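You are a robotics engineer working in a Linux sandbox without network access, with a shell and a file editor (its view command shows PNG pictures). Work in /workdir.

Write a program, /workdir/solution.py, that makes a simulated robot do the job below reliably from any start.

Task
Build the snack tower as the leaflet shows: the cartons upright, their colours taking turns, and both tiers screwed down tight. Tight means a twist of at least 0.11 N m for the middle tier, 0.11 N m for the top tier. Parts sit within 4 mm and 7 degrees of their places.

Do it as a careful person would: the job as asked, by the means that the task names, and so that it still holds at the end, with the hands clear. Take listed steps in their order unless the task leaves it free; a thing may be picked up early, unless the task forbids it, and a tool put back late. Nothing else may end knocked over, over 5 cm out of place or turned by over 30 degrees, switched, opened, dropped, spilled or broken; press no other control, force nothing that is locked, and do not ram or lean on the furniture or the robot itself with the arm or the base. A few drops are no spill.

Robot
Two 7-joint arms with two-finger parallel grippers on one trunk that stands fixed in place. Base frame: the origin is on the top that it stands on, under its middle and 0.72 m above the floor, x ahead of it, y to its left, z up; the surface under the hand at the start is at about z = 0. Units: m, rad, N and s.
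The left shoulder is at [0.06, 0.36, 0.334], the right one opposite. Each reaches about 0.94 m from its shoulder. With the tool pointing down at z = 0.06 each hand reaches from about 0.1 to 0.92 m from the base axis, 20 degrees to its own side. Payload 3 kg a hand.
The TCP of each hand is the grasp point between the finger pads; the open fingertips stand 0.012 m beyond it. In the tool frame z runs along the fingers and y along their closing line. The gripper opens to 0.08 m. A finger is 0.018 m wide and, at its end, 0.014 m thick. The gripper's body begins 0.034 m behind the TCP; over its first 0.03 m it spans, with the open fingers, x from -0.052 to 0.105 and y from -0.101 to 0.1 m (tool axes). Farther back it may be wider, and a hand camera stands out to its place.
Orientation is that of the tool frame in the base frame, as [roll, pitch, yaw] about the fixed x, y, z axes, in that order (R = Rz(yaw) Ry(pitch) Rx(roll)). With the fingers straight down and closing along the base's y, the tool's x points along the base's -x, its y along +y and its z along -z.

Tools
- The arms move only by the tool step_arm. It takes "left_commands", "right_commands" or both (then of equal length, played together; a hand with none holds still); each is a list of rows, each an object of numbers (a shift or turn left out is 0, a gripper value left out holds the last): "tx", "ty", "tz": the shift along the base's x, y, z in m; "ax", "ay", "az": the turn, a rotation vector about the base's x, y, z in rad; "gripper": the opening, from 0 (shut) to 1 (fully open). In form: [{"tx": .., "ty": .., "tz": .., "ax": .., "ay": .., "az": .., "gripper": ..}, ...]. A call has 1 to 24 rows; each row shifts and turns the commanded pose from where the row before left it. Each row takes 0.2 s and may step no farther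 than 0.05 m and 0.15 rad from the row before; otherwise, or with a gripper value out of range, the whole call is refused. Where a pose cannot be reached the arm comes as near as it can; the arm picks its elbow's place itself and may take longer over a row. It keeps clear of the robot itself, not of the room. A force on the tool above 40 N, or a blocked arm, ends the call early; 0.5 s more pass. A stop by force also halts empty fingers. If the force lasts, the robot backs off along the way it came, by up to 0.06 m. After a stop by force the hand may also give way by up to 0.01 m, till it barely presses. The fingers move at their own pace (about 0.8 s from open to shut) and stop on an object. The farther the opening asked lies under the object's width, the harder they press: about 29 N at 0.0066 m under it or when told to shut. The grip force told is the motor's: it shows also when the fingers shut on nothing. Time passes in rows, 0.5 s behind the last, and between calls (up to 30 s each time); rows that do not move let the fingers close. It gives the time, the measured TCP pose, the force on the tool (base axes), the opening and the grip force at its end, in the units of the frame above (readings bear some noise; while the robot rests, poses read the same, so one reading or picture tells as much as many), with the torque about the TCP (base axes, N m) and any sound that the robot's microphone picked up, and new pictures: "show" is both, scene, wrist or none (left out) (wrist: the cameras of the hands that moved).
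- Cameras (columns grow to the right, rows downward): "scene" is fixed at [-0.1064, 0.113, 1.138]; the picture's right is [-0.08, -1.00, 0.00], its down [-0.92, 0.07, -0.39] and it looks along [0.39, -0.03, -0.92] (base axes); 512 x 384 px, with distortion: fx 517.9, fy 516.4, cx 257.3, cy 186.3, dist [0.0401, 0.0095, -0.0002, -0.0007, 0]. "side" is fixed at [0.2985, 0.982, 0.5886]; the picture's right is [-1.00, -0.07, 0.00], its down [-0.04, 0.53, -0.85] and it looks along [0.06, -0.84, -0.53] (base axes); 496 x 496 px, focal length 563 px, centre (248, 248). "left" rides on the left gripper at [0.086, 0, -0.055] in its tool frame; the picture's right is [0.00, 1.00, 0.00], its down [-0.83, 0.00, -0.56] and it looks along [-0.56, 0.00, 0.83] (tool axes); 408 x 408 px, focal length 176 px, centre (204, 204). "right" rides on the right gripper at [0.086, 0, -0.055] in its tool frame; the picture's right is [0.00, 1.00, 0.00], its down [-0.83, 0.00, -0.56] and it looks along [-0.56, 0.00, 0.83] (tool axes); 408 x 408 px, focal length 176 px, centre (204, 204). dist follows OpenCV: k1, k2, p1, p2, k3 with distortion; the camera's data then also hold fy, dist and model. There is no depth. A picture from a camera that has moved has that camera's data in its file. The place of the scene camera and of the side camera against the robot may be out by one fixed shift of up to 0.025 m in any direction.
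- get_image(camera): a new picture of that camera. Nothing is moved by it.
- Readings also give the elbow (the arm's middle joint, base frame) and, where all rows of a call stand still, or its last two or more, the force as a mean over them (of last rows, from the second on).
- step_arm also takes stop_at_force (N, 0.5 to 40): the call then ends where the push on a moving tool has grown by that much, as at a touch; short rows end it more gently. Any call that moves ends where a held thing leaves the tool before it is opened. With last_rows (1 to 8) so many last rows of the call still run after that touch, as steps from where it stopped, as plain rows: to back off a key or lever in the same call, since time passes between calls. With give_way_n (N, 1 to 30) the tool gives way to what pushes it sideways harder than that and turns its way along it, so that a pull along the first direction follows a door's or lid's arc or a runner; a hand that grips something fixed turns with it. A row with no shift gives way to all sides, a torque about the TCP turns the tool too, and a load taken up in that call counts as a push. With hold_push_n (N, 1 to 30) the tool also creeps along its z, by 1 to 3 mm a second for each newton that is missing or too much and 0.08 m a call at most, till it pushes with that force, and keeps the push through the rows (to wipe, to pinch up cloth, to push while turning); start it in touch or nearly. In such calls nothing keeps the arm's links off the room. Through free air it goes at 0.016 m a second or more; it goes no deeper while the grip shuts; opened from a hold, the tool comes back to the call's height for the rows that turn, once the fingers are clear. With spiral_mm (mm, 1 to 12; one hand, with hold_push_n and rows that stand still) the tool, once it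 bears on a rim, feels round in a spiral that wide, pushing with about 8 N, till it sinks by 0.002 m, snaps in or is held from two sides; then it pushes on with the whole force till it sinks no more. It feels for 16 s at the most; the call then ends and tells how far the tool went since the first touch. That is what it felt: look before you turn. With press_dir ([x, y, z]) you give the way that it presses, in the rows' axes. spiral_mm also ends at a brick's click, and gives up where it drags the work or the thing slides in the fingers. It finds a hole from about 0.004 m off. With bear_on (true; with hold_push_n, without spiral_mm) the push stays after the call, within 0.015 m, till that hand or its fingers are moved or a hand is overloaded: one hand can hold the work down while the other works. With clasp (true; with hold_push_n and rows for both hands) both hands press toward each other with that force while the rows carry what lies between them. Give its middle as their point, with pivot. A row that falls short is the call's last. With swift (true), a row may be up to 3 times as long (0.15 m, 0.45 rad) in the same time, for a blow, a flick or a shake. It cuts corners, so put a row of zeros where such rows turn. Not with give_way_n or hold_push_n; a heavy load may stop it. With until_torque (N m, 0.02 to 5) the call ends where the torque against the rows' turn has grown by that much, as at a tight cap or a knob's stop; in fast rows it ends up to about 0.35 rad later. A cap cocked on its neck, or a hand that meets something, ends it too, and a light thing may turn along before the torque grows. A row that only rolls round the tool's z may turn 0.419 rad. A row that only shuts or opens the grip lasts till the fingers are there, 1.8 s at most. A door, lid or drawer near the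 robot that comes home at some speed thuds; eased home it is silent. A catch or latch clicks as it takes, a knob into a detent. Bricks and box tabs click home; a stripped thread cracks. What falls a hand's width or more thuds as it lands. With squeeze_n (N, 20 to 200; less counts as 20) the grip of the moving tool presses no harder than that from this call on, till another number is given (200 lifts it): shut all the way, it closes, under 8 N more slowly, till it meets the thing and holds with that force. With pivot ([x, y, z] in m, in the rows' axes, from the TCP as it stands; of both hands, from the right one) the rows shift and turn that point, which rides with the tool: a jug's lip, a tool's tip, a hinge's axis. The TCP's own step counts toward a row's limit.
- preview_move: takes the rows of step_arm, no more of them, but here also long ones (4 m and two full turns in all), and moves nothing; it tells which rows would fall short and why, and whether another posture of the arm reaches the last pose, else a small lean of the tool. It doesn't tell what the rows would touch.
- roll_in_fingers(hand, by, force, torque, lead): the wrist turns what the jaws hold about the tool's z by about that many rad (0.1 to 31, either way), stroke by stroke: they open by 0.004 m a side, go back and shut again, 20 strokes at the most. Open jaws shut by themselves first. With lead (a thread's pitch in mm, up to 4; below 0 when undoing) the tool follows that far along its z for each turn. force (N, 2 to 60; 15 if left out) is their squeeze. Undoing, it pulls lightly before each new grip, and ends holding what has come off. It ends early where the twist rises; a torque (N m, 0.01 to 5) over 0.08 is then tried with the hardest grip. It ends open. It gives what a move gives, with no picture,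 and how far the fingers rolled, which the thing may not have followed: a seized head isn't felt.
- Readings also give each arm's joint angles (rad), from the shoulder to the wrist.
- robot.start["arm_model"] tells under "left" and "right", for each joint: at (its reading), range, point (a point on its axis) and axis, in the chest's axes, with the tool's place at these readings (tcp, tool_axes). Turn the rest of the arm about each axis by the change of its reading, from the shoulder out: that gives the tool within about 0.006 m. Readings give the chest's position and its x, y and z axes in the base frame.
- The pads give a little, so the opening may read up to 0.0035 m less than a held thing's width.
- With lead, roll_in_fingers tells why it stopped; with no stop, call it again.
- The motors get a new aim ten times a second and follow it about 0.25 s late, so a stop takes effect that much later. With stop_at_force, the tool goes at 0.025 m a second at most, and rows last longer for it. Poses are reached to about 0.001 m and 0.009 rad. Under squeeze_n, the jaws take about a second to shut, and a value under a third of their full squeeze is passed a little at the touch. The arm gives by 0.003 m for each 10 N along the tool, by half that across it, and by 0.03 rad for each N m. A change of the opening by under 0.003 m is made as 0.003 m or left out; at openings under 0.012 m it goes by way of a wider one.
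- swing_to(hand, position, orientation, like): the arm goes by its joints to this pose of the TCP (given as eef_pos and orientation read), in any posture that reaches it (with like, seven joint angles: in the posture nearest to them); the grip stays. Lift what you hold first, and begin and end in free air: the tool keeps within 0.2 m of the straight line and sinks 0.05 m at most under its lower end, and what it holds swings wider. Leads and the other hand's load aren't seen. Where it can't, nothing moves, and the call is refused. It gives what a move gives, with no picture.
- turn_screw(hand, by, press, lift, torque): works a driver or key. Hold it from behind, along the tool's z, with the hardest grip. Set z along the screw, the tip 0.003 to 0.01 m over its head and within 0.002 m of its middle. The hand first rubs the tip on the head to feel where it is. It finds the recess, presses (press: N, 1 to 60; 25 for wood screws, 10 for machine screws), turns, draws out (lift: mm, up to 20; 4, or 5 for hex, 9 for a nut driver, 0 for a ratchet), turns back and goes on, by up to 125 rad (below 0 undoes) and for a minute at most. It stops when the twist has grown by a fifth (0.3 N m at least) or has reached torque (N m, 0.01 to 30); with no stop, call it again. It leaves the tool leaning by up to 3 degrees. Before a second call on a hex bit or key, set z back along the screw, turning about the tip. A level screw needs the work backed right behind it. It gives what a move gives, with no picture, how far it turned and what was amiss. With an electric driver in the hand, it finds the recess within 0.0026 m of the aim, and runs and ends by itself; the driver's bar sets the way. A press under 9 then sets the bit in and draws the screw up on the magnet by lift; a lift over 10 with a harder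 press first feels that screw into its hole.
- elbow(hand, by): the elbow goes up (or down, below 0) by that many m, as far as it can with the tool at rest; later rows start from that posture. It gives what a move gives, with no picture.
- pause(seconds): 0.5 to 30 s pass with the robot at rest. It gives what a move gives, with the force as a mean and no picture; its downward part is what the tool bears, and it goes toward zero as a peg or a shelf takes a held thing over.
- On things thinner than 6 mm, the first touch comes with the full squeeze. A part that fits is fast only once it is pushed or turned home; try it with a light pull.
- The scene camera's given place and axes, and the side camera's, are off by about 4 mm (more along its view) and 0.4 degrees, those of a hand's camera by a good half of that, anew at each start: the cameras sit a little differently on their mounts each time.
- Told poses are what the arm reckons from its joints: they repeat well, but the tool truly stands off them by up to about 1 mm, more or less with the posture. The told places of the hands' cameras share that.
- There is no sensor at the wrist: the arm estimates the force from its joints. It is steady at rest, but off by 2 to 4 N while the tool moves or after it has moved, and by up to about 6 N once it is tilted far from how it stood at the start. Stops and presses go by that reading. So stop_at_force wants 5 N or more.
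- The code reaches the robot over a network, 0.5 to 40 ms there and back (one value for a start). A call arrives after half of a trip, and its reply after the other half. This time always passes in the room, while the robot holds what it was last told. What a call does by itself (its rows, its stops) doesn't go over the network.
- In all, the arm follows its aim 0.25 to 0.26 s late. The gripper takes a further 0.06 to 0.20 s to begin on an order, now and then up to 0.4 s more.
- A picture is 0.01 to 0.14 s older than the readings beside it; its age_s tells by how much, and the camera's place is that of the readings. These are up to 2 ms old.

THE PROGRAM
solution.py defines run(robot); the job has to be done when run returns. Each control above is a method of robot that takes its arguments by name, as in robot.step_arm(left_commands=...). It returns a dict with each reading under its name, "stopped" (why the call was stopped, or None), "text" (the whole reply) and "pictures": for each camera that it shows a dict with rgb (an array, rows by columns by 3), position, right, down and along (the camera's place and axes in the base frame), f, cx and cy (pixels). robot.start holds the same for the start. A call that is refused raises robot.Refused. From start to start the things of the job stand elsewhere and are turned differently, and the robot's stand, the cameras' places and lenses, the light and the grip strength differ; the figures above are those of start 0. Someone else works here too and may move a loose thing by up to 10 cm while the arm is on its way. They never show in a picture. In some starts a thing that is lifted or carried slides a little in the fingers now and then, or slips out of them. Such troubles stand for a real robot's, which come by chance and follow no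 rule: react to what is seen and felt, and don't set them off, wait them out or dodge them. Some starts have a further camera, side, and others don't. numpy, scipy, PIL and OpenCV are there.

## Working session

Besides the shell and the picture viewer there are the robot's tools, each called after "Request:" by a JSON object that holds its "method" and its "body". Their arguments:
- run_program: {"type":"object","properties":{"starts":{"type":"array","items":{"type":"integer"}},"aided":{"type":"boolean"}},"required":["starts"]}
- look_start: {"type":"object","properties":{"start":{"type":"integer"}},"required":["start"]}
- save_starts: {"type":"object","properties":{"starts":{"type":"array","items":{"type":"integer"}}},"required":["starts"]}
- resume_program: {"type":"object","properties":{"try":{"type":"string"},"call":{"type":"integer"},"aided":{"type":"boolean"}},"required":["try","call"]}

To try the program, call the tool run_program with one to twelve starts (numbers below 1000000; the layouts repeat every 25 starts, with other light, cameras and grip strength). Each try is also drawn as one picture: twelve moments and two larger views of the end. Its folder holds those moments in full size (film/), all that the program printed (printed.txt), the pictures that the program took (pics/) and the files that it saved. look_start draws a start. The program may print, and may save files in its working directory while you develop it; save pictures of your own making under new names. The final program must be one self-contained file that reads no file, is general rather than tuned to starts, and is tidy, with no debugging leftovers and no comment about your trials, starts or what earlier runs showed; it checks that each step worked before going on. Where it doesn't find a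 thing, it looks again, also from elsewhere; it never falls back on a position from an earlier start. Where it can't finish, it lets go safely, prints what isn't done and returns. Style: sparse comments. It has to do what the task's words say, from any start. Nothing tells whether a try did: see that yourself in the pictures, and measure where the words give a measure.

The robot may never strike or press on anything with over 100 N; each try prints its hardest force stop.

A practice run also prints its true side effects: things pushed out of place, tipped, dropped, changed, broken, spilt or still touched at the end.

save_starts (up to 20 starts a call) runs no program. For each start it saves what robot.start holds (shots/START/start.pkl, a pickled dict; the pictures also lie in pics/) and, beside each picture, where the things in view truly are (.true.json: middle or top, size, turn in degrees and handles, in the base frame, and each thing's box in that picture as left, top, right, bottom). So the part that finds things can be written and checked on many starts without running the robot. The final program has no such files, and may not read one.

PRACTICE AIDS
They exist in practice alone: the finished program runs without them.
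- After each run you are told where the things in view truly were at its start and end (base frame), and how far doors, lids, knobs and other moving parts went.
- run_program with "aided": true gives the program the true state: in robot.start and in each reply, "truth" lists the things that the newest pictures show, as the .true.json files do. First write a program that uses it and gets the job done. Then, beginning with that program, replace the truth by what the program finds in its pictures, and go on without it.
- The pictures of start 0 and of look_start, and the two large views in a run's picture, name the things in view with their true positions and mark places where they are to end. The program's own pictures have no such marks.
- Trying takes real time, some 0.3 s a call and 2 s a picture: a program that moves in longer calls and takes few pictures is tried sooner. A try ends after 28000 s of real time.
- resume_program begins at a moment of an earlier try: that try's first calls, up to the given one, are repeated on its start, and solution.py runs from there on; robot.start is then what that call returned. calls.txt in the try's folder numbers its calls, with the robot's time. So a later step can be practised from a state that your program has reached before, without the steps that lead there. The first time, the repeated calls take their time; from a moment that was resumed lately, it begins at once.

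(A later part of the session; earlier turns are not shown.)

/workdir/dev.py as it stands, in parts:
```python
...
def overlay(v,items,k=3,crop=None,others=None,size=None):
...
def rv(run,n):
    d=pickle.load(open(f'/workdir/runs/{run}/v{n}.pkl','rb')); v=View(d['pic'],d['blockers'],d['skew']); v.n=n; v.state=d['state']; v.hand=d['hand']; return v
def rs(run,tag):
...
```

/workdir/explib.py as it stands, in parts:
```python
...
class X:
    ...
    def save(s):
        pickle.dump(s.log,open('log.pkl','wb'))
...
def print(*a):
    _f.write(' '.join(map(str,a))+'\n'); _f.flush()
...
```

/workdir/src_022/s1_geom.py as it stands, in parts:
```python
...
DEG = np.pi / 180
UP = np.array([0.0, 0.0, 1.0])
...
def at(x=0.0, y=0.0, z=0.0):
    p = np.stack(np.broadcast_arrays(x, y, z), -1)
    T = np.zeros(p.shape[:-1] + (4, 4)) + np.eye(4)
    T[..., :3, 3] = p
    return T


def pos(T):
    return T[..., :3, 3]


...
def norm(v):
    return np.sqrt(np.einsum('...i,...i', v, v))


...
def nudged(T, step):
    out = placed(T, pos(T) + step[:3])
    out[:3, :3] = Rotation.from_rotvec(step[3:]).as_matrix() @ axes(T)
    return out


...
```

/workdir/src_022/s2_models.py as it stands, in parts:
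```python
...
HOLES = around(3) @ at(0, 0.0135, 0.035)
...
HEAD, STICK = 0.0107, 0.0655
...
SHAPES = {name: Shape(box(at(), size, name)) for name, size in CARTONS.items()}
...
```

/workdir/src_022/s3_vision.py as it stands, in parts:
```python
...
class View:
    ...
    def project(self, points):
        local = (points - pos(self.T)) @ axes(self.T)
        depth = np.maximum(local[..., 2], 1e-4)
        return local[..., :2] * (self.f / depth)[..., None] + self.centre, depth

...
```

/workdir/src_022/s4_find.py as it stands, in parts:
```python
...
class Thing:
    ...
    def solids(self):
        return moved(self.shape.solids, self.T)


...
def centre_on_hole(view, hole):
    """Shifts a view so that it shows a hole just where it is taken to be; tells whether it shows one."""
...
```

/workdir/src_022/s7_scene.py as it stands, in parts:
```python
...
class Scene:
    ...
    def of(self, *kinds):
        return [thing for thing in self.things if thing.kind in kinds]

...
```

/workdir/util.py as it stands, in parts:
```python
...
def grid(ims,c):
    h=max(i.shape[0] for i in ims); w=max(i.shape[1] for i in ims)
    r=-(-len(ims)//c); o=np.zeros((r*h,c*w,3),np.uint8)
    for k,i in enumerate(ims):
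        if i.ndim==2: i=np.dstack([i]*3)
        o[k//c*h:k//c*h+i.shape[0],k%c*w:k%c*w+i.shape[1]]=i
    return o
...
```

```bash
cd /workdir && cat hooks.py dev.py util.py t1.py; cat sm.sh lg.sh ma.sh; cat ed.py
```

```text
# ---- development hooks
import os as _os, time as _time, pickle as _pickle, traceback as _tb
np.set_printoptions(precision=4, suppress=True, linewidth=200)
_f = open('out.txt', 'w'); _J = []; _N = [0, 0]; _T0 = _time.time()
def _log(*a):
    _f.write(' '.join(map(str, a)) + '\n'); _f.flush()
def _mm(v): return '(' + ' '.join(f'{x*1000:.1f}' for x in v[:3]) + ('|' + ' '.join(f'{x/DEG:.1f}' for x in v[3:]) if len(v) > 3 else '') + ')'
def _centre(t): return apply(t.T, np.array([{'base': (0, 0, .062), 'middle': (0, 0, .039), 'top': (0, 0, .0175), 'hoop': (0, -.0066, .011), 'lollipop': (0, 0, -.0275)}.get(t.kind, (0, 0, 0))], float))[0]
def _err(t):
    c = [g for g in (_J[0].arms.reading.get('truth') or []) if t.kind in g['name'] and 'centre' in g]
    if not c: return ''
    g = min(c, key=lambda g: norm(_centre(t) - g['centre'])); return f"err{_mm(_centre(t) - g['centre'])} tilt {lean(t.T)/DEG:.1f}/{g.get('tilt')}"
def _wrap(cls, name, before=None, after=None):
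    old = getattr(cls, name)
    def new(self, *a, **k):
        t0 = _time.process_time(); m = before(self, *a, **k) if before else None
        r = old(self, *a, **k)
        if after: after(self, r, m, _time.process_time() - t0, *a, **k)
        return r
    setattr(cls, name, new)
def _call(self, r, m, dt, name, **k):
    _N[0] += 1; R = self.reading
    if name == 'get_image': return
    h = k.get('hand') or ('left' if 'left_commands' in k else 'right')
    if name == 'swing_to': x = f"dq {np.abs(self.q(h) - k['like']).max():.2f} e{_mm(pos(self.told(h)) - k['position'])} q{self.q(h).round(1)}"
    elif name == 'step_arm':
        rows = k[h + '_commands']; w = np.array([sum(r_.get(n, 0) for r_ in rows) for n in ('tx', 'ty', 'tz', 'ax', 'ay', 'az')])
        x = f"n{len(rows)} " + (f"g{rows[0]['gripper']*80:.1f}" if 'gripper' in rows[0] else f"by{_mm(w)}") + f" e{_mm(offset(self.told(h), nudged(m[h], w)))} F{R[h + '_ft_force']} Tz {R[h + '_torque'][2]}"
    else: x = str(k) + str(R[h + '_torque'])
    _log(f"   {_N[0]} {R['time_s']} {name[:4]} {h[0]} {x} z{R[h+'_eef_pos'][2]*1000:.1f} w{self.width(h)*1000:.1f}", ('STOP ' + r[10:70]) if r else '')
_wrap(Arms, 'call', lambda s, *a, **k: {h: s.told(h) for h in HANDS}, _call)
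def _pic(self, r, m, dt, hand):
    _N[1] += 1; r[1].n = _N[1]
    _pickle.dump(dict(pic=r[0], hand=hand, state={k: v for k, v in self.reading.items() if k != 'pictures'}, blockers=r[1].blockers, skew=self.skew[hand]), open(f'v{_N[1]}.pkl', 'wb'))
_wrap(Arms, 'picture', None, _pic)
def _snap(tag):
    j = _J[0]
    _pickle.dump(dict(things=[dict({k: v for k, v in vars(t).items() if k not in ('views', 'shape')}, views=[v.n for v in t.views], held=t is j.held) for t in j.scene.things], skew=j.arms.skew, hold=j.hold, grasp=j.grasp, hand=j.hand, mishaps=j.scene.mishaps, q={h: j.arms.q(h) for h in HANDS}), open(f'{tag}.pkl', 'wb'))
def _look(self, r, m, dt, target=None, hand=None):
    o = [f'  look v{r.n} {dt:.1f}s']
    if self.held: o.append(f"hold q{self.held.quality:.2f} {_mm(offset(self.hold @ self.grasp['T'], np.eye(4)))} {_err(self.held)};")
    if target: o.append(f"{target.kind} q{target.quality:.2f} d{_mm(offset(target.T, m))} {_err(target)};")
    o += [f'DOUBT {t.kind}{pos(t.T).round(2)}' for t in self.scene.things if t.doubted]
    _log(*o); _snap(f's{r.n}')
_wrap(Job, 'look', lambda s, target=None, hand=None: target and target.T, _look)
def _mv(m): return 'None' if not m else f"{m.purpose} {m.thing.kind}{pos(m.thing.T).round(3)} lean {lean(m.thing.T)/DEG:.0f} -> {pos(m.end.T).round(3)} lean {lean(m.end.T)/DEG:.0f} {m.end.hand} cost {m.cost:.1f} w{m.end.grasp['width']*1000:.0f} tilt " + (f"{180-lean(m.start.tool)/DEG:.0f}/" if not isinstance(m.start, InHand) else '') + f"{180-lean(m.end.tool)/DEG:.0f}"
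_wrap(Scene, 'next_move', None, lambda s, r, m, dt: _log('MOVE', _mv(r), f'[{dt:.1f}s] real {_time.time()-_T0:.0f}'))
_wrap(Job, 'plan_put', None, lambda s, r, m, dt, *a, **k: _log(' PUT', _mv(r), f'[{dt:.1f}s]'))
_wrap(Scene, 'find_missing', lambda s, *a, **k: list(s.things), lambda s, r, m, dt, *a, **k: (_log(f' FOUND [{dt:.1f}s]', *[f'{t.kind}{pos(t.T).round(2)} q{t.quality:.2f}' + ' seated' * t.seated for t in s.things if t not in m], 'missing', s.missing()), _snap(f'f{_N[1]}')))
_wrap(Scene, 'try_seat', lambda s, t: t.T, lambda s, r, m, dt, t: t.seated and _log(' SEATED', t.kind, _mm(offset(m, t.T))))
_fhl = fit_held_lollipop
def fit_held_lollipop(T, v, o):
    R = _fhl(T, v, o); s = _J[0]; s.held.T = R
    _log(f"  stick {[x.n for x in v]} d{_mm(offset(R, T))} tip{_mm(pos((R - T) @ at(z=-STICK)))} shifts {[_mm(pos(x.T - x.tool @ MOUNT @ s.arms.skew[OTHER[s.hand]])) for x in v]} {_err(s.held)}"); [_snap(f's{x.n}') for x in v]
    return R
_adv = Job.advance
def _advance(self):
    if _os.path.exists('/workdir/STOP') or _time.time() - _T0 > _LIMIT: raise RuntimeError('dev time limit')
    try: return _adv(self)
    except Setback as e: _log('SETBACK', e); raise
_bld = Job.build
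def _build(self):
    try: _bld(self)
    except Exception: _log('CRASH', _tb.format_exc()); raise
Job.build = _build
Job.advance = _advance
_wrap(Job, '__init__', lambda s, r: _J.append(s))
_run = run
def run(robot):
    try: _run(robot)
    except Exception: _log('CRASH', _tb.format_exc()); print('CRASH', _tb.format_exc()[-300:])
    _snap('end'); _log('END', [t.kind for t in _J[0].scene.tower()], f'real {_time.time()-_T0:.0f} cpu {_time.process_time():.0f}')
def _restore(robot, run, tag):
    j = Job(robot); d = _pickle.load(open(f'/workdir/runs/{run}/{tag}.pkl', 'rb'))
    for t in d['things']:
        th = Thing(t['kind'], t['T']); th.__dict__.update({k: v for k, v in t.items() if k != 'held'}); th.tight |= th.kind not in TIERS; th.views = []; j.scene.things.append(th)
        if t['held']: j.held = th
    j.arms.skew, j.hold, j.settled_hold, j.grasp, j.hand = d['skew'], d['hold'], d['hold'], d['grasp'], d['hand']
    for h in HANDS: j.arms.picture(h)
    return j
def _tr(j, name): return [(t['centre'], t.get('tilt'), t.get('yaw'), t.get('foot_top_z')) for t in j.arms.reading['truth'] if name in t['name']]
import glob, pickle, time, sys, os
from util import save, grid
exec(''.join(open(f).read() for f in sorted(glob.glob('/workdir/src/s[0-9]*.py'))))
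np.set_printoptions(precision=4,suppress=True,linewidth=170)
def tool_of(st,h):
    T=at(*st[h+'_eef_pos']); T[:3,:3]=Rotation.from_euler('xyz',st[h+'_orientation']).as_matrix(); return T
def logviews(path,cal=True):
    out=[]; L=[l for l in pickle.load(open(path+'/log.pkl','rb')) if l['cam'] in('left','right')]
    f=path+'/skew.pkl'
    if not os.path.exists(f): pickle.dump({h:camera_skew([l['pic'] for l in L if l['cam']==h][:6],.08) for h in set(l['cam'] for l in L)},open(f,'wb'))
    sk=pickle.load(open(f,'rb'))
    for l in L:
        h=l['cam']; st=l['state']; o='left' if h=='right' else 'right'
        B=moved(grown(hand_solids(st[h+'_width'])[:6],.002),tool_of(st,h))
        if 'arm_solids' in globals(): B=join(B,arm_solids(o,np.array([st[o+'_joint angles']]),hand_solids(st[o+'_width']))[0])
        v=View(l['pic'],B,sk[h] if cal else np.eye(4)); v.hand=h; v.log=l; v.width=st[h+'_width']; v.skew=sk[h]; out.append(v)
    return out
def orthos(V,z,res=.002,x=(.8,0),y=(.8,-.85)):
    X,Y=np.meshgrid(np.arange(x[0],x[1],-res),np.arange(y[0],y[1],-res),indexing='ij'); P=np.stack([X,Y,X*0+z],-1); A=[]
    for v in V:
        px,d=v.project(P); im=lookup(v.rgb,px); im[~v.shows(px)|((px[...,1]>245)&(np.abs(px[...,0]-204)>60))|(d<.05)]=np.nan; A.append(im)
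    A=np.sort(np.array(A),0); n=(~np.isnan(A)).sum(0)
    return np.nan_to_num(np.take_along_axis(A,(n//2)[None].clip(0,len(V)-1),0)[0]).clip(0,255).astype(np.uint8)
def overlay(v,items,k=3,crop=None,others=None,size=None):
    im=cv2.resize(np.clip(v.rgb,0,255).astype(np.uint8),None,fx=k,fy=k,interpolation=cv2.INTER_CUBIC); P=[]
    for sh,T in items:
        e=open_edges(v,sh,T,join() if others is None else others,most=2000)
        for p,pl in zip(e['pixel'],e['plain']):
            cv2.circle(im,tuple(np.round(((p+.5)*k-.5)*8).astype(int)),5 if k<3 else 8,(0,160,255) if pl else (0,255,0),-1,cv2.LINE_AA,3); P.append(p)
    if crop and P:
        P=np.array(P); c=(P.min(0)+P.max(0))/2; r=np.ptp(P,axis=0).max()/2+crop
        a=np.maximum((c-r)*k,0).astype(int); b=((c+r)*k).astype(int); im=im[a[1]:b[1],a[0]:b[0]]
    if size: s=size/max(im.shape[:2]); im=cv2.resize(im,None,fx=s,fy=s,interpolation=cv2.INTER_AREA if s<1 else cv2.INTER_LINEAR)
    return im
def backp(v,u,w,z):
    d=axes(v.T)@np.r_[(np.array([u,w])-v.centre)/v.f,1]; o=pos(v.T); return o+d*(z-o[2])/d[2]
def tri(*obs):
    A=np.zeros((3,3));b=np.zeros(3)
    for v,u,w in obs:
        d=unit(axes(v.T)@np.r_[(np.array([u,w])-v.centre)/v.f,1]); M=np.eye(3)-np.outer(d,d); A+=M; b+=M@pos(v.T)
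    return np.linalg.solve(A,b)
SURVEYS={**{s:f'runs/004_start{s}' for s in range(4)},**{s:f'runs/005_start{s}' for s in(4,5,6,7,9,10,11)},**{s:f'runs/006_start{s}' for s in(8,12,13,14,15,16,17,18,19,20,21,23)}}
def rv(run,n):
    d=pickle.load(open(f'/workdir/runs/{run}/v{n}.pkl','rb')); v=View(d['pic'],d['blockers'],d['skew']); v.n=n; v.state=d['state']; v.hand=d['hand']; return v
def rs(run,tag):
    d=pickle.load(open(f'/workdir/runs/{run}/{tag if isinstance(tag,str) else "s%d"%tag}.pkl','rb')); sc=Scene(); sc.mishaps=d['mishaps']; C={}; sc.held=None
    for t in d['things']:
        th=Thing.__new__(Thing); th.__dict__.update(t); th.shape=SHAPES[t['kind']]; th.tight|=th.kind not in TIERS
        for n in t['views']:
            if n not in C: C[n]=rv(run,n); C[n].T=C[n].tool@MOUNT@d['skew'][C[n].hand]
        th.views=[C[n] for n in t['views']]; sc.things.append(th)
        if t['held']: sc.held=th
    sc.d=d; return sc
def show(run,ns,name='a',k=2,size=None,c=3,marks=True):
    ims=[]
    for n in ns:
        v=rv(run,n); sc=rs(run,n) if os.path.exists(f'/workdir/runs/{run}/s{n}.pkl') else Scene()
        ims.append(overlay(v,[(t.shape,t.T) for t in sc.things if t.shape.radius<.15 and (marks is True or t.kind in marks)],k,others=sc.solids() if sc.things else None,size=size))
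    save(name,grid(ims,min(c,len(ims))))
import pickle, json, numpy as np, cv2, glob
def load(s): return pickle.load(open(f'/workdir/shots/{s}/start.pkl','rb'))
def truth(s):
    out={}
    for f in sorted(glob.glob(f'/workdir/shots/{s}/pics/*.true.json')):
        for t in json.load(open(f))['things']:
            out[(t['name'],tuple(t.get('centre',t.get('top',[]))))]=t
    return list(out.values())
def save(n,im,k=1):
    if k!=1: im=cv2.resize(im,None,fx=k,fy=k,interpolation=cv2.INTER_CUBIC)
    cv2.imwrite('/workdir/v/'+n+'.png',im[...,::-1] if im.ndim==3 else im)
def grid(ims,c):
    h=max(i.shape[0] for i in ims); w=max(i.shape[1] for i in ims)
    r=-(-len(ims)//c); o=np.zeros((r*h,c*w,3),np.uint8)
    for k,i in enumerate(ims):
        if i.ndim==2: i=np.dstack([i]*3)
        o[k//c*h:k//c*h+i.shape[0],k%c*w:k%c*w+i.shape[1]]=i
    return o
def camR(p): return np.array([p['right'],p['down'],p['along']],float).T
def back(p,u,v,z=0):
    d=camR(p)@np.array([(u-p['cx'])/p['f'],(v-p['cy'])/p.get('fy',p['f']),1]); o=np.array(p['position'])
    return o+d*(z-o[2])/d[2]
def proj(p,X):
    c=(np.asarray(X)-p['position'])@camR(p); x=c[...,0]/c[...,2]; y=c[...,1]/c[...,2]
    if 'dist' in p:
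        r=x*x+y*y; k=1+p['dist'][0]*r+p['dist'][1]*r*r; x=x*k;y=y*k
    uv=np.stack([x*p['f']+p['cx'],y*p.get('fy',p['f'])+p['cy']],-1)
    uv[c[...,2]<=0]=-1e4
    return uv
def ortho(p,z=0,res=0.004):
    x,y=np.meshgrid(np.arange(1.0,-0.2,-res),np.arange(1.0,-1.1,-res),indexing='ij')
    uv=proj(p,np.stack([x,y,0*x+z],-1)).astype(np.float32)
    return cv2.remap(p['rgb'],uv[...,0]-.5,uv[...,1]-.5,cv2.INTER_LINEAR)
from dev import *
ims=[]
for ns in ((3,4,5),(24,25,26),(24,25,27)):
    sc=rs('021_start1',ns[0]); V=[rv('021_start1',n) for n in ns[1:]]; top=sc.of('top')[0]
    T=tool_of(V[0].state,'right')@sc.d['hold']; H=pos(top.T@HOLES); hole=H[norm(H-pos(T)).argmin()]
    for v in V: b=v.T.copy(); print(centre_on_hole(v,hole),(pos(v.T-b)*1000).round(1))
    if ns[2]==27: V=V[:1]
    for P in (np.eye(4),rx(.3),ry(-.4)@at(.002,0,0),rx(-.2)@ry(.2)):
        t=time.time(); R=fit_held_lollipop(T@P,V,sc.solids(sc.held)); print(round(time.time()-t,2),(pos(R-T)*1000).round(1),((pos(R@at(z=-STICK))-hole)*1000).round(1),lean(R)/DEG)
    for v in V:
        im=overlay(v,[(SHAPES['shaded lollipop'],R)],3,others=sc.solids(sc.held))
        for p in v.project(hole+.0039*around(16)[:,:3,0])[0]: cv2.circle(im,tuple(np.round((p+.5)*3-.5).astype(int)),1,(255,255,0),-1)
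        c=v.project(hole[None]+.035*UP)[0][0]*3; a=np.clip(c-230,0,1224-460).astype(int); ims.append(im[a[1]:a[1]+460,a[0]:a[0]+460])
save('a',grid(ims[:4],4),.85)
#!/bin/bash
cd /workdir; for d in runs/$1_start*; do echo -n "${d#runs/}: aside $(grep -c 'PUT aside' $d/out.txt) push $(grep -c 'MOVE push' $d/out.txt) $(grep END $d/out.txt | grep -o 'real.*') |"; grep -h 'SETBACK\|CRASH' $d/out.txt | cut -c8-40 | sort | uniq -c | tr -s ' \n' ' '; echo; done
#!/bin/bash
# lg.sh run [pattern to start from] [n lines] [v]
f=runs/$1/out.txt
if [ "$4" = v ]; then sed -n "/${2:-.}/,\$p" $f | cut -c1-200 | head -${3:-60}; else sed -n "/${2:-.}/,\$p" $f | grep -v '^   ' | cut -c1-200 | head -${3:-60}; fi
#!/bin/bash
# ma.sh seed layouts...
export OMP_NUM_THREADS=1; cd /workdir; s=$1; shift
echo "$@" | tr ' ' '\n' | xargs -P2 -I{} sh -c "timeout 560 python mock.py {} $s | tail -1 | sed \"s/'HIT \(base\|middle\|top\|parts board\)',\? \?//g; s/'//g\""
for l in "$@"; do echo -n "$l: "; grep -h 'SETBACK\|CRASH' runs/m$l/out.txt | cut -c8-40 | sort | uniq -c | tr -s ' \n' ' '; echo; done
import glob
def rep(a,b,n=1):
    hits=[f for f in sorted(glob.glob('/workdir/src/s*.py')) if a in open(f).read()]
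    assert len(hits)==1,(a,hits)
    s=open(hits[0]).read(); assert n==0 or s.count(a)==n,(a,s.count(a))
    open(hits[0],'w').write(s.replace(a,b))
def between(a,z,b):
    hits=[f for f in sorted(glob.glob('/workdir/src/s*.py')) if a in open(f).read()]
    assert len(hits)==1,(a,hits)
    s=open(hits[0]).read(); assert s.count(a)==1; i=s.index(a); j=s.index(z,i+1) if z else len(s)
    open(hits[0],'w').write(s[:i]+b+s[j:])
```

```bash
cd /workdir && for s in 2 22 24 14 8 12; do echo "== $s"; grep -n 'stick \[\|stick did\|SEATED lolli\|no place\|PUT.*lolli\|MOVE seat lolli\|MOVE aside lolli' runs/022_start$s/out.txt | cut -c1-190 | awk '{k=$0; sub(/^[0-9]+:/,"",k); sub(/\[[0-9.]+s\].*/,"",k); if (!(k in seen) || k ~ /did not/) print k; seen[k]=1}' | head -48; done
```

```text
== 2
MOVE seat lollipop[ 0.356 -0.49   0.019] lean 83 -> [ 0.337 -0.084  0.266] lean 0 right cost 1.8 w21 tilt 10/73 
 PUT seat lollipop[ 0.362 -0.493  0.134] lean 83 -> [ 0.337 -0.084  0.266] lean 0 right cost 1.1 w21 tilt 73 
 PUT seat lollipop[0.313 0.043 0.29 ] lean 63 -> [ 0.337 -0.084  0.266] lean 0 right cost 1.5 w21 tilt 73 
  stick [145, 146] d(1.3 -1.1 -0.2|0.6 2.4 -0.0) tip(-1.4 -0.5 -0.1) shifts ['(0.5 0.5 -0.6)', '(-0.2 0.1 -0.7)'] err(0.4 -0.5 -1.4) tilt 2.6/2
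 SEATED lollipop (-1.6 -0.8 0.3|0.0 0.0 -0.0)
MOVE seat lollipop[ 0.213 -0.515  0.011] lean 83 -> [ 0.358 -0.095  0.266] lean 0 right cost 2.3 w21 tilt 10/73 
 PUT seat lollipop[ 0.215 -0.514  0.125] lean 78 -> [ 0.358 -0.095  0.266] lean 0 right cost 1.1 w21 tilt 73 
  stick [152, 153] d(0.3 0.8 -0.5|-2.6 -0.7 -0.0) tip(1.1 -2.2 -0.4) shifts ['(0.7 0.6 -0.5)', '(0.2 0.7 -0.3)'] err(1.2 -1.0 -0.9) tilt 2.8/1
SETBACK the stick did not go in
 PUT seat lollipop[ 0.358 -0.094  0.291] lean 3 -> [ 0.358 -0.095  0.266] lean 0 right cost 1.5 w21 tilt 75 
  stick [155, 156] d(0.6 0.1 -0.5|3.1 1.6 0.0) tip(-1.3 3.7 -0.4) shifts ['(0.9 0.4 -1.3)', '(0.9 0.8 -0.3)'] err(2.1 0.8 -1.3) tilt 3.3/4
SETBACK the stick did not go in
 PUT seat lollipop[ 0.358 -0.095  0.29 ] lean 3 -> [ 0.358 -0.095  0.266] lean 0 right cost 1.9 w21 tilt 72 
  stick [158, 159] d(-0.1 -0.7 1.6|0.8 -0.5 -0.0) tip(0.5 0.2 1.6) shifts ['(-0.1 1.0 1.1)', '(0.6 1.0 -0.5)'] err(1.2 0.6 0.1) tilt 0.8/1
 SEATED lollipop (0.0 2.5 0.1|0.0 0.0 0.0)
MOVE seat lollipop[ 0.147 -0.523  0.011] lean 84 -> [ 0.338 -0.108  0.266] lean 0 right cost 6.2 w21 tilt 10/75 
 PUT seat lollipop[ 0.154 -0.53   0.122] lean 83 -> [ 0.338 -0.108  0.266] lean 0 right cost 4.7 w21 tilt 75 
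  stick [165, 166] d(0.1 -1.0 2.8|-2.7 -38.3 -4.6) tip(40.5 -5.5 16.9) shifts ['(-0.3 0.1 -0.5)', '(-0.0 1.0 -0.3)'] err(14.6 -14.0 1.1) tilt 38.3/31
MOVE seat lollipop[ 0.401 -0.319  0.017] lean 85 -> [ 0.338 -0.108  0.266] lean 0 right cost 3.7 w21 tilt 40/47 
 PUT seat lollipop[ 0.41  -0.318  0.132] lean 86 -> [ 0.338 -0.108  0.266] lean 0 right cost 0.7 w21 tilt 47 
  stick [174, 175] d(0.3 -0.9 -1.2|-0.5 -2.4 0.0) tip(3.1 -1.5 -1.1) shifts ['(0.4 0.2 -0.9)', '(0.1 0.7 -0.8)'] err(2.7 -1.1 -1.3) tilt 2.3/2
SETBACK the stick did not go in
 PUT seat lollipop[ 0.339 -0.109  0.289] lean 2 -> [ 0.338 -0.108  0.266] lean 0 right cost 1.7 w21 tilt 48 
  stick [177, 178] d(0.5 -0.3 0.4|1.2 4.9 0.0) tip(-5.1 1.0 0.6) shifts ['(0.9 0.0 -0.6)', '(-0.1 0.3 -0.8)'] err(2.6 -1.8 -1.4) tilt 4.7/8
SETBACK the stick did not go in
 PUT seat lollipop[ 0.338 -0.108  0.291] lean 5 -> [ 0.338 -0.108  0.266] lean 0 right cost 1.7 w21 tilt 46 
  stick [180, 181] d(-0.2 1.0 1.3|6.9 3.6 -0.0) tip(-4.4 8.9 1.9) shifts ['(0.8 -0.1 -0.8)', '(0.9 0.0 -0.6)'] err(-0.3 0.6 -0.3) tilt 7.9/5
SETBACK the stick did not go in
 PUT seat lollipop[ 0.337 -0.107  0.291] lean 8 -> [ 0.338 -0.108  0.266] lean 0 right cost 2.4 w21 tilt 44 
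  stick [183, 184] d(0.1 -0.1 -0.0|-1.1 3.4 0.0) tip(-3.8 -1.4 0.1) shifts ['(0.7 -0.2 -1.0)', '(0.6 0.0 -0.4)'] err(-1.6 0.2 -1.1) tilt 3.4/3
SETBACK the stick did not go in
 PUT seat lollipop[ 0.338 -0.107  0.29 ] lean 3 -> [ 0.338 -0.108  0.266] lean 0 right cost 3.2 w21 tilt 47 
 PUT seat lollipop[ 0.415 -0.085  0.432] lean 57 -> [ 0.338 -0.108  0.266] lean 0 right cost 4.2 w21 tilt 47 
  stick [188, 189] d(0.0 -0.1 -0.2|3.5 0.4 -0.1) tip(-0.4 3.8 -0.1) shifts ['(0.5 -0.2 -0.8)', '(0.6 0.0 -0.4)'] err(-2.2 1.0 -0.8) tilt 3.1/6
SETBACK the stick did not go in
 PUT seat lollipop[ 0.338 -0.108  0.291] lean 3 -> [ 0.338 -0.108  0.266] lean 0 right cost 3.9 w21 tilt 45 
  stick [191, 192] d(0.2 0.7 0.3|4.1 -3.4 0.2) tip(4.0 5.4 0.5) shifts ['(1.0 0.5 -0.7)', '(0.5 1.2 -0.4)'] err(-0.3 1.8 -0.7) tilt 5.0/6
SETBACK the stick did not go in
MOVE seat lollipop[ 0.419 -0.326  0.018] lean 84 -> [ 0.338 -0.108  0.266] lean 0 right cost 5.1 w21 tilt 20/64 
 PUT seat lollipop[ 0.419 -0.326  0.135] lean 86 -> [ 0.338 -0.108  0.266] lean 0 right cost 3.4 w21 tilt 64 
  stick [200, 201] d(0.7 0.2 -1.9|0.7 -3.2 0.1) tip(4.4 0.9 -1.7) shifts ['(0.6 0.1 -0.4)', '(0.0 0.9 -0.5)'] err(1.0 0.0 -1.0) tilt 3.3/4
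 SEATED lollipop (-1.0 -0.6 0.2|0.0 0.0 -0.0)
== 22
MOVE seat lollipop[ 0.352 -0.241  0.019] lean 82 -> [0.28  0.097 0.266] lean 0 right cost 1.8 w21 tilt 10/72 
 PUT seat lollipop[ 0.356 -0.238  0.133] lean 89 -> [0.28  0.097 0.266] lean 0 right cost 1.0 w21 tilt 72 
  stick [137, 138] d(1.6 0.9 -0.1|-0.2 1.4 0.0) tip(-0.0 0.6 -0.1) shifts ['(1.0 1.2 -0.7)', '(0.3 1.0 -1.2)'] err(-0.1 0.7 -1.6) tilt 1.1/0
 SEATED lollipop (-3.4 -3.9 -0.3|0.9 -3.8 -0.0)
MOVE seat lollipop[ 0.235 -0.327  0.019] lean 83 -> [0.303 0.096 0.266] lean 0 right cost 3.6 w21 tilt 20/65 
 PUT seat lollipop[ 0.262 -0.301  0.152] lean 75 -> [0.303 0.096 0.266] lean 0 right cost 1.0 w21 tilt 65 
  stick [144, 145] d(0.8 2.1 0.3|0.7 1.1 -0.0) tip(-0.5 2.8 0.3) shifts ['(1.1 1.9 -0.6)', '(0.1 0.8 -1.0)'] err(-1.0 1.2 -1.0) tilt 1.1/1
 SEATED lollipop (-0.4 -4.9 -0.1|0.0 0.0 0.0)
MOVE seat lollipop[ 0.264 -0.31   0.019] lean 82 -> [0.291 0.077 0.266] lean 0 right cost 2.4 w21 tilt 40/44 
 PUT seat lollipop[ 0.269 -0.31   0.135] lean 88 -> [0.291 0.077 0.266] lean 0 right cost 0.5 w21 tilt 44 
SETBACK no place to watch from
 PUT seat lollipop[ 0.269 -0.31   0.135] lean 88 -> [0.291 0.077 0.266] lean 0 right cost 1.1 w21 tilt 44 
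 PUT seat lollipop[ 0.269 -0.31   0.135] lean 88 -> [0.291 0.077 0.266] lean 0 right cost 1.3 w21 tilt 44 
 PUT seat lollipop[ 0.269 -0.31   0.135] lean 88 -> [0.291 0.077 0.266] lean 0 right cost 2.3 w21 tilt 44 
 PUT seat lollipop[ 0.269 -0.31   0.135] lean 88 -> [0.291 0.077 0.266] lean 0 right cost 2.5 w21 tilt 44 
 PUT seat lollipop[ 0.269 -0.31   0.135] lean 88 -> [0.291 0.077 0.266] lean 0 right cost 3.4 w21 tilt 44 
 PUT seat lollipop[ 0.269 -0.31   0.135] lean 88 -> [0.291 0.077 0.266] lean 0 right cost 3.7 w21 tilt 44 
 PUT aside lollipop[ 0.269 -0.31   0.135] lean 88 -> [ 0.397 -0.285  0.019] lean 82 right cost 4.8 w21 tilt 41 
MOVE seat lollipop[ 0.395 -0.287  0.019] lean 80 -> [0.291 0.077 0.266] lean 0 right cost 1.7 w21 tilt 10/70 
 PUT seat lollipop[ 0.394 -0.286  0.134] lean 80 -> [0.291 0.077 0.266] lean 0 right cost 1.0 w21 tilt 70 
 PUT seat lollipop[ 0.394 -0.286  0.134] lean 80 -> [0.291 0.077 0.266] lean 0 right cost 2.0 w21 tilt 70 
 PUT seat lollipop[ 0.394 -0.286  0.134] lean 80 -> [0.291 0.077 0.266] lean 0 right cost 2.4 w21 tilt 70 
  stick [158, 159] d(-0.5 1.4 1.7|-2.2 -5.9 -0.0) tip(6.2 -1.2 2.1) shifts ['(1.0 0.4 -0.6)', '(0.6 1.0 -0.3)'] err(2.0 0.8 0.1) tilt 6.1/2
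SETBACK the stick did not go in
 PUT seat lollipop[0.29  0.078 0.292] lean 6 -> [0.291 0.077 0.266] lean 0 right cost 3.0 w21 tilt 71 
 PUT seat lollipop[0.29  0.078 0.292] lean 6 -> [0.291 0.077 0.266] lean 0 right cost 3.6 w21 tilt 71 
  stick [161, 162] d(2.4 -0.3 -1.0|-2.8 2.6 0.0) tip(-0.5 -3.5 -0.9) shifts ['(0.9 0.9 -0.2)', '(0.3 1.3 -0.0)'] err(2.6 -0.2 -0.9) tilt 3.8/7
SETBACK the stick did not go in
 PUT seat lollipop[0.293 0.077 0.29 ] lean 4 -> [0.291 0.077 0.266] lean 0 right cost 4.2 w21 tilt 75 
 PUT seat lollipop[0.293 0.077 0.29 ] lean 4 -> [0.291 0.077 0.266] lean 0 right cost 4.9 w21 tilt 75 
  stick [164, 165] d(1.5 0.3 0.1|0.2 -5.9 0.1) tip(8.2 0.5 0.4) shifts ['(1.0 0.4 -0.6)', '(0.5 1.2 -0.2)'] err(7.4 0.3 -0.2) tilt 6.0/4
SETBACK the stick did not go in
MOVE seat lollipop[ 0.382 -0.134  0.019] lean 83 -> [0.291 0.077 0.266] lean 0 right cost 2.0 w21 tilt 0/83 
 PUT seat lollipop[ 0.383 -0.134  0.134] lean 89 -> [0.291 0.077 0.266] lean 0 right cost 1.4 w21 tilt 83 
 PUT seat lollipop[ 0.383 -0.134  0.134] lean 89 -> [0.291 0.077 0.266] lean 0 right cost 2.1 w21 tilt 83 
 PUT seat lollipop[ 0.383 -0.134  0.134] lean 89 -> [0.291 0.077 0.266] lean 0 right cost 3.0 w21 tilt 83 
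 PUT seat lollipop[ 0.383 -0.134  0.134] lean 89 -> [0.291 0.077 0.266] lean 0 right cost 3.7 w21 tilt 83 
 PUT seat lollipop[ 0.383 -0.134  0.134] lean 89 -> [0.291 0.077 0.266] lean 0 right cost 4.6 w21 tilt 83 
 PUT seat lollipop[ 0.383 -0.134  0.134] lean 89 -> [0.291 0.077 0.266] lean 0 right cost 5.2 w21 tilt 83 
 PUT seat lollipop[ 0.383 -0.134  0.134] lean 89 -> [0.291 0.077 0.266] lean 0 right cost 6.2 w21 tilt 83 
 PUT aside lollipop[ 0.383 -0.134  0.134] lean 89 -> [ 0.397 -0.145  0.019] lean 82 right cost 3.2 w21 tilt 2 
MOVE seat lollipop[ 0.395 -0.149  0.019] lean 84 -> [0.291 0.077 0.266] lean 0 right cost 3.6 w21 tilt 30/55 
 PUT seat lollipop[ 0.395 -0.149  0.134] lean 84 -> [0.291 0.077 0.266] lean 0 right cost 1.8 w21 tilt 55 
  stick [180, 181] d(0.3 -0.2 0.7|-1.8 -0.5 -0.0) tip(0.8 -2.3 0.7) shifts ['(1.3 0.3 -0.5)', '(0.3 1.7 0.1)'] err(-0.9 -1.8 -0.3) tilt 1.9/1
SETBACK the stick did not go in
 PUT seat lollipop[0.291 0.077 0.291] lean 2 -> [0.291 0.077 0.266] lean 0 right cost 2.8 w21 tilt 56 
  stick [183, 184] d(-0.2 2.0 -0.5|-4.0 -1.7 -0.0) tip(1.8 -2.5 -0.3) shifts ['(1.3 0.3 -0.5)', '(0.5 1.7 -0.1)'] err(0.1 -2.0 -1.3) tilt 4.3/2
SETBACK the stick did not go in
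== 24
MOVE seat lollipop[ 0.313 -0.381  0.018] lean 83 -> [0.365 0.036 0.266] lean 0 right cost 2.0 w21 tilt 20/63 
 PUT seat lollipop[ 0.32  -0.382  0.134] lean 91 -> [0.365 0.036 0.266] lean 0 right cost 0.8 w21 tilt 63 
  stick [200, 201] d(0.6 -0.1 1.1|0.8 0.0 -0.0) tip(0.6 0.9 1.1) shifts ['(1.0 0.9 -0.7)', '(0.5 1.0 -0.5)'] err(0.9 -0.1 -0.1) tilt 0.9/1
 SEATED lollipop (2.0 -1.3 0.3|0.0 0.0 0.0)
MOVE seat lollipop[ 0.19  -0.185  0.011] lean 82 -> [0.357 0.014 0.266] lean 0 left cost 1.6 w21 tilt 0/82 
MOVE seat lollipop[ 0.189 -0.194  0.011] lean 82 -> [0.357 0.014 0.266] lean 0 left cost 2.7 w21 tilt 0/82 
 PUT seat lollipop[ 0.19  -0.193  0.126] lean 81 -> [0.357 0.014 0.266] lean 0 left cost 1.3 w21 tilt 82 
  stick [238, 239] d(-0.5 -0.2 -1.4|-0.2 -0.1 -0.0) tip(-0.3 -0.5 -1.4) shifts ['(-0.1 -0.1 -0.2)', '(1.0 -0.2 -0.5)'] err(-0.5 -1.8 -1.1) tilt 0.2/1
 SEATED lollipop (1.5 1.0 0.5|-1.4 1.4 -0.0)
MOVE seat lollipop[ 0.229 -0.397  0.02 ] lean 74 -> [0.342 0.031 0.266] lean 0 left cost 3.1 w21 tilt 10/64 
MOVE seat lollipop[ 0.229 -0.397  0.02 ] lean 74 -> [0.342 0.031 0.266] lean 0 left cost 3.9 w21 tilt 20/54 
MOVE seat lollipop[ 0.225 -0.398  0.017] lean 76 -> [0.342 0.031 0.266] lean 0 left cost 4.8 w21 tilt 40/40 
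MOVE seat lollipop[ 0.229 -0.396  0.024] lean 73 -> [0.342 0.031 0.266] lean 0 right cost 3.7 w21 tilt 20/53 
MOVE seat lollipop[ 0.224 -0.399  0.015] lean 76 -> [0.342 0.031 0.266] lean 0 right cost 5.9 w21 tilt 40/42 
MOVE seat lollipop[ 0.229 -0.396  0.015] lean 73 -> [0.342 0.031 0.266] lean 0 left cost 5.7 w21 tilt 0/73 
MOVE seat lollipop[ 0.229 -0.396  0.015] lean 73 -> [0.342 0.031 0.266] lean 0 right cost 6.1 w21 tilt 20/54 
 PUT seat lollipop[ 0.239 -0.402  0.126] lean 66 -> [0.342 0.031 0.266] lean 0 right cost 1.4 w21 tilt 54 
  stick [269, 270] d(0.1 1.3 2.2|1.8 -3.8 -0.0) tip(4.4 3.3 2.4) shifts ['(0.7 0.5 -0.6)', '(0.7 1.1 -0.9)'] err(6.1 3.4 -4.7) tilt 4.2/1
SETBACK the stick did not go in
 PUT seat lollipop[0.342 0.033 0.293] lean 4 -> [0.342 0.031 0.266] lean 0 right cost 2.3 w21 tilt 51 
  stick [272, 273] d(-0.8 0.8 1.5|4.3 -4.8 -0.1) tip(4.7 5.7 1.9) shifts ['(1.0 0.7 -1.1)', '(0.6 0.9 -0.7)'] err(7.3 4.9 -3.2) tilt 6.6/4
MOVE seat lollipop[0.332 0.054 0.195] lean 83 -> [0.342 0.031 0.266] lean 0 right cost 4.5 w21 tilt 30/57 
MOVE seat lollipop[0.331 0.054 0.189] lean 89 -> [0.342 0.031 0.266] lean 0 left cost 6.2 w21 tilt 30/61 
MOVE seat lollipop[0.331 0.054 0.189] lean 89 -> [0.342 0.031 0.266] lean 0 right cost 6.4 w21 tilt 60/36 
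MOVE seat lollipop[0.332 0.053 0.195] lean 84 -> [0.341 0.031 0.266] lean 0 right cost 4.8 w21 tilt 30/58 
MOVE seat lollipop[0.331 0.055 0.19 ] lean 88 -> [0.341 0.031 0.266] lean 0 right cost 5.3 w21 tilt 50/45 
MOVE seat lollipop[0.332 0.053 0.195] lean 83 -> [0.341 0.031 0.266] lean 0 right cost 4.6 w21 tilt 30/57 
MOVE seat lollipop[0.332 0.056 0.189] lean 95 -> [0.341 0.031 0.266] lean 0 right cost 6.2 w21 tilt 60/38 
== 14
MOVE seat lollipop[ 0.434 -0.266  0.019] lean 83 -> [0.344 0.018 0.266] lean 0 right cost 1.4 w21 tilt 10/73 
 PUT seat lollipop[ 0.437 -0.266  0.134] lean 74 -> [0.344 0.018 0.266] lean 0 right cost 1.1 w21 tilt 73 
  stick [113, 114] d(2.1 -0.3 -0.6|2.0 2.2 -0.0) tip(-0.4 1.9 -0.5) shifts ['(0.7 1.2 -0.7)', '(0.4 1.2 -0.7)'] err(2.7 0.0 -1.6) tilt 2.9/1
 SEATED lollipop (-1.9 -0.6 -0.4|0.0 0.0 0.0)
MOVE seat lollipop[ 0.371 -0.407  0.019] lean 83 -> [ 0.331 -0.001  0.266] lean 0 right cost 1.5 w21 tilt 10/73 
 PUT seat lollipop[ 0.378 -0.407  0.134] lean 93 -> [ 0.331 -0.001  0.266] lean 0 right cost 1.1 w21 tilt 73 
  stick [120, 121] d(1.2 2.2 -0.4|0.8 1.8 -0.0) tip(-0.9 3.1 -0.3) shifts ['(0.9 2.0 -0.4)', '(0.8 1.5 -0.4)'] err(1.6 2.2 -0.5) tilt 2.0/1
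 SEATED lollipop (-1.3 -3.9 -0.1|0.8 -6.8 0.0)
MOVE seat lollipop[ 0.194 -0.249  0.011] lean 82 -> [ 0.354 -0.003  0.266] lean 0 right cost 4.1 w21 tilt 10/92 
 PUT seat lollipop[ 0.203 -0.244  0.123] lean 80 -> [ 0.354 -0.003  0.266] lean 0 right cost 1.9 w21 tilt 92 
  stick [141, 142] d(0.5 2.0 -0.8|-0.0 0.6 -0.0) tip(-0.2 2.0 -0.8) shifts ['(0.6 1.3 -0.7)', '(0.4 1.0 -0.6)'] err(2.1 1.2 -1.0) tilt 0.6/0
 SEATED lollipop (-2.6 -4.0 -0.3|0.5 3.6 0.0)
== 8
MOVE seat lollipop[ 0.388 -0.436  0.019] lean 85 -> [0.353 0.011 0.266] lean 0 right cost 1.9 w21 tilt 10/75 
 PUT seat lollipop[ 0.389 -0.437  0.135] lean 84 -> [0.353 0.011 0.266] lean 0 right cost 1.1 w21 tilt 75 
  stick [165, 166] d(0.1 -0.2 -0.8|2.6 0.0 -0.0) tip(0.1 2.8 -0.7) shifts ['(0.6 1.0 -0.3)', '(-0.1 1.0 -0.7)'] err(0.3 0.1 -0.6) tilt 2.3/2
 SEATED lollipop (-0.9 -2.9 0.1|0.0 0.0 0.0)
MOVE seat lollipop[ 0.266 -0.309  0.019] lean 83 -> [ 0.343 -0.01   0.266] lean 0 left cost 2.1 w21 tilt 0/83 
 PUT seat lollipop[ 0.265 -0.31   0.136] lean 83 -> [ 0.343 -0.01   0.266] lean 0 left cost 1.4 w21 tilt 83 
  stick [175, 176] d(-0.1 -1.0 -1.0|0.1 -3.9 0.0) tip(4.4 -0.9 -0.9) shifts ['(0.5 -0.6 -0.1)', '(0.0 -0.2 -0.1)'] err(0.5 -1.8 -0.3) tilt 3.7/3
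 SEATED lollipop (1.4 3.7 0.4|-3.4 1.9 -0.0)
MOVE seat lollipop[ 0.325 -0.503  0.01 ] lean 98 -> [ 0.367 -0.008  0.266] lean 0 right cost 3.6 w21 tilt 10/88 
 PUT seat lollipop[ 0.325 -0.501  0.122] lean 97 -> [ 0.367 -0.008  0.266] lean 0 right cost 2.0 w21 tilt 88 
  stick [189, 190] d(1.5 2.0 -1.0|-0.6 3.5 -0.0) tip(-2.6 1.4 -0.9) shifts ['(-0.1 1.7 -1.1)', '(0.2 1.1 -0.6)'] err(1.9 0.7 -1.1) tilt 3.5/2
 SEATED lollipop (3.3 -1.1 -0.5|0.6 3.6 0.0)
== 12
MOVE seat lollipop[ 0.223 -0.378  0.01 ] lean 80 -> [0.357 0.121 0.266] lean 0 right cost 4.9 w21 tilt 10/89 
 PUT seat lollipop[ 0.237 -0.382  0.121] lean 87 -> [0.357 0.121 0.266] lean 0 right cost 2.2 w21 tilt 89 
  stick [140, 141] d(1.0 1.2 0.6|3.3 -4.5 -0.1) tip(6.2 5.0 0.9) shifts ['(0.4 2.1 -0.2)', '(0.0 -1.3 0.7)'] err(0.9 1.5 -1.0) tilt 5.7/6
 SEATED lollipop (1.2 6.8 0.1|2.4 0.3 -0.0)
MOVE seat lollipop[ 0.296 -0.369  0.019] lean 83 -> [0.346 0.1   0.266] lean 0 left cost 2.0 w21 tilt 10/73 
MOVE seat lollipop[ 0.296 -0.38   0.011] lean 82 -> [0.346 0.1   0.266] lean 0 left cost 2.0 w21 tilt 10/72 
 PUT seat lollipop[ 0.296 -0.382  0.128] lean 82 -> [0.346 0.1   0.266] lean 0 left cost 1.1 w21 tilt 72 
  stick [153, 154] d(-1.3 -2.1 1.6|1.4 -1.7 0.0) tip(0.6 -0.4 1.7) shifts ['(0.7 -0.3 0.5)', '(0.7 -0.2 -0.3)'] err(-0.2 -0.1 0.3) tilt 2.1/0
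 SEATED lollipop (2.7 3.6 0.9|-3.2 3.6 -0.1)
```

```bash
cd /workdir && export OMP_NUM_THREADS=1 && cat > lol.py <<'E'
from dev import *
import re
def cases(runs):
    out=[]
    for d in runs:
        r=d.split('/')[-1]
        for l in open(d+'/out.txt'):
            m=re.match(r'  stick \[([\d, ]+)\] d\((\S+) (\S+) (\S+)\|(\S+) (\S+) (\S+)\)',l)
            if m: out.append((r,[int(x) for x in m[1].split(',')],np.array([float(m[k]) for k in range(2,8)])*np.r_[[.001]*3,[DEG]*3]))
    return out
def load(c):
    r,ns,d=c; sc=rs(r,ns[0]); V=[rv(r,n) for n in ns]; top=sc.of('top')[0]; R=sc.held.T; T=nudged(R,-d)
    H=pos(top.T@HOLES); hole=H[norm(H-pos(T@at(z=-STICK))).argmin()]
    for v in V: centre_on_hole(v,hole)
    tr=[t for t in V[-1].state.get('truth') or [] if 'lolli' in t['name'] and 'centre' in t]
    tr=min(tr,key=lambda t:norm(pos(R)-t['centre']),default=None)
    return sc,V,T,R,hole,tr
def crop(v,sc,R,hole,k=3,half=170,mark=True):
    im=overlay(v,[(SHAPES['shaded lollipop'],R)] if mark else [],k,others=sc.solids(sc.held))
    c=v.project(hole[None]+.04*UP)[0][0]*k; a=np.clip(c-half,0,408*k-2*half).astype(int); return im[a[1]:a[1]+2*half,a[0]:a[0]+2*half]
E
cat > t1.py <<'E'
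from lol import *
C=cases(sorted(glob.glob('runs/022*'))); ims=[]
for c in C:
    if (c[0][9:],c[1][0]) in (('2',152),('2',174),('22',158),('22',180),('24',269),('22',164)):
        sc,V,T,R,hole,tr=load(c); print(c[:2],tr and {k:tr[k] for k in tr if k not in('box',)},hole)
        ims+=[crop(v,sc,R,hole) for v in V]
save('a',grid(ims,4))
E
python t1.py
```

```text
('022_start2', [152, 153]) {'name': 'orange lollipop', 'centre': [0.357, -0.094, 0.264], 'size': [0.021, 0.021, 0.076], 'yaw': 117.0, 'tilt': 1, 'foot_top_z': [0.226, 0.302]} [ 0.3576 -0.0947  0.213 ]
('022_start2', [174, 175]) {'name': 'orange lollipop', 'centre': [0.337, -0.108, 0.263], 'size': [0.021, 0.021, 0.076], 'yaw': -115.0, 'tilt': 2, 'foot_top_z': [0.225, 0.301]} [ 0.338  -0.1075  0.213 ]
('022_start22', [158, 159]) {'name': 'orange lollipop', 'centre': [0.291, 0.076, 0.265], 'size': [0.021, 0.021, 0.076], 'yaw': 156.0, 'tilt': 2, 'foot_top_z': [0.226, 0.303]} [0.2906 0.0767 0.213 ]
('022_start22', [164, 165]) {'name': 'orange lollipop', 'centre': [0.287, 0.077, 0.264], 'size': [0.021, 0.021, 0.076], 'yaw': 157.0, 'tilt': 4, 'foot_top_z': [0.226, 0.303]} [0.2906 0.0767 0.213 ]
('022_start22', [180, 181]) {'name': 'orange lollipop', 'centre': [0.292, 0.078, 0.264], 'size': [0.021, 0.021, 0.076], 'yaw': 141.0, 'tilt': 1, 'foot_top_z': [0.226, 0.302]} [0.2906 0.0767 0.213 ]
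('022_start24', [269, 270]) {'name': 'orange lollipop', 'centre': [0.338, 0.03, 0.27], 'size': [0.021, 0.021, 0.076], 'yaw': 140.0, 'tilt': 1, 'foot_top_z': [0.232, 0.308]} [0.3421 0.0314 0.213 ]
```

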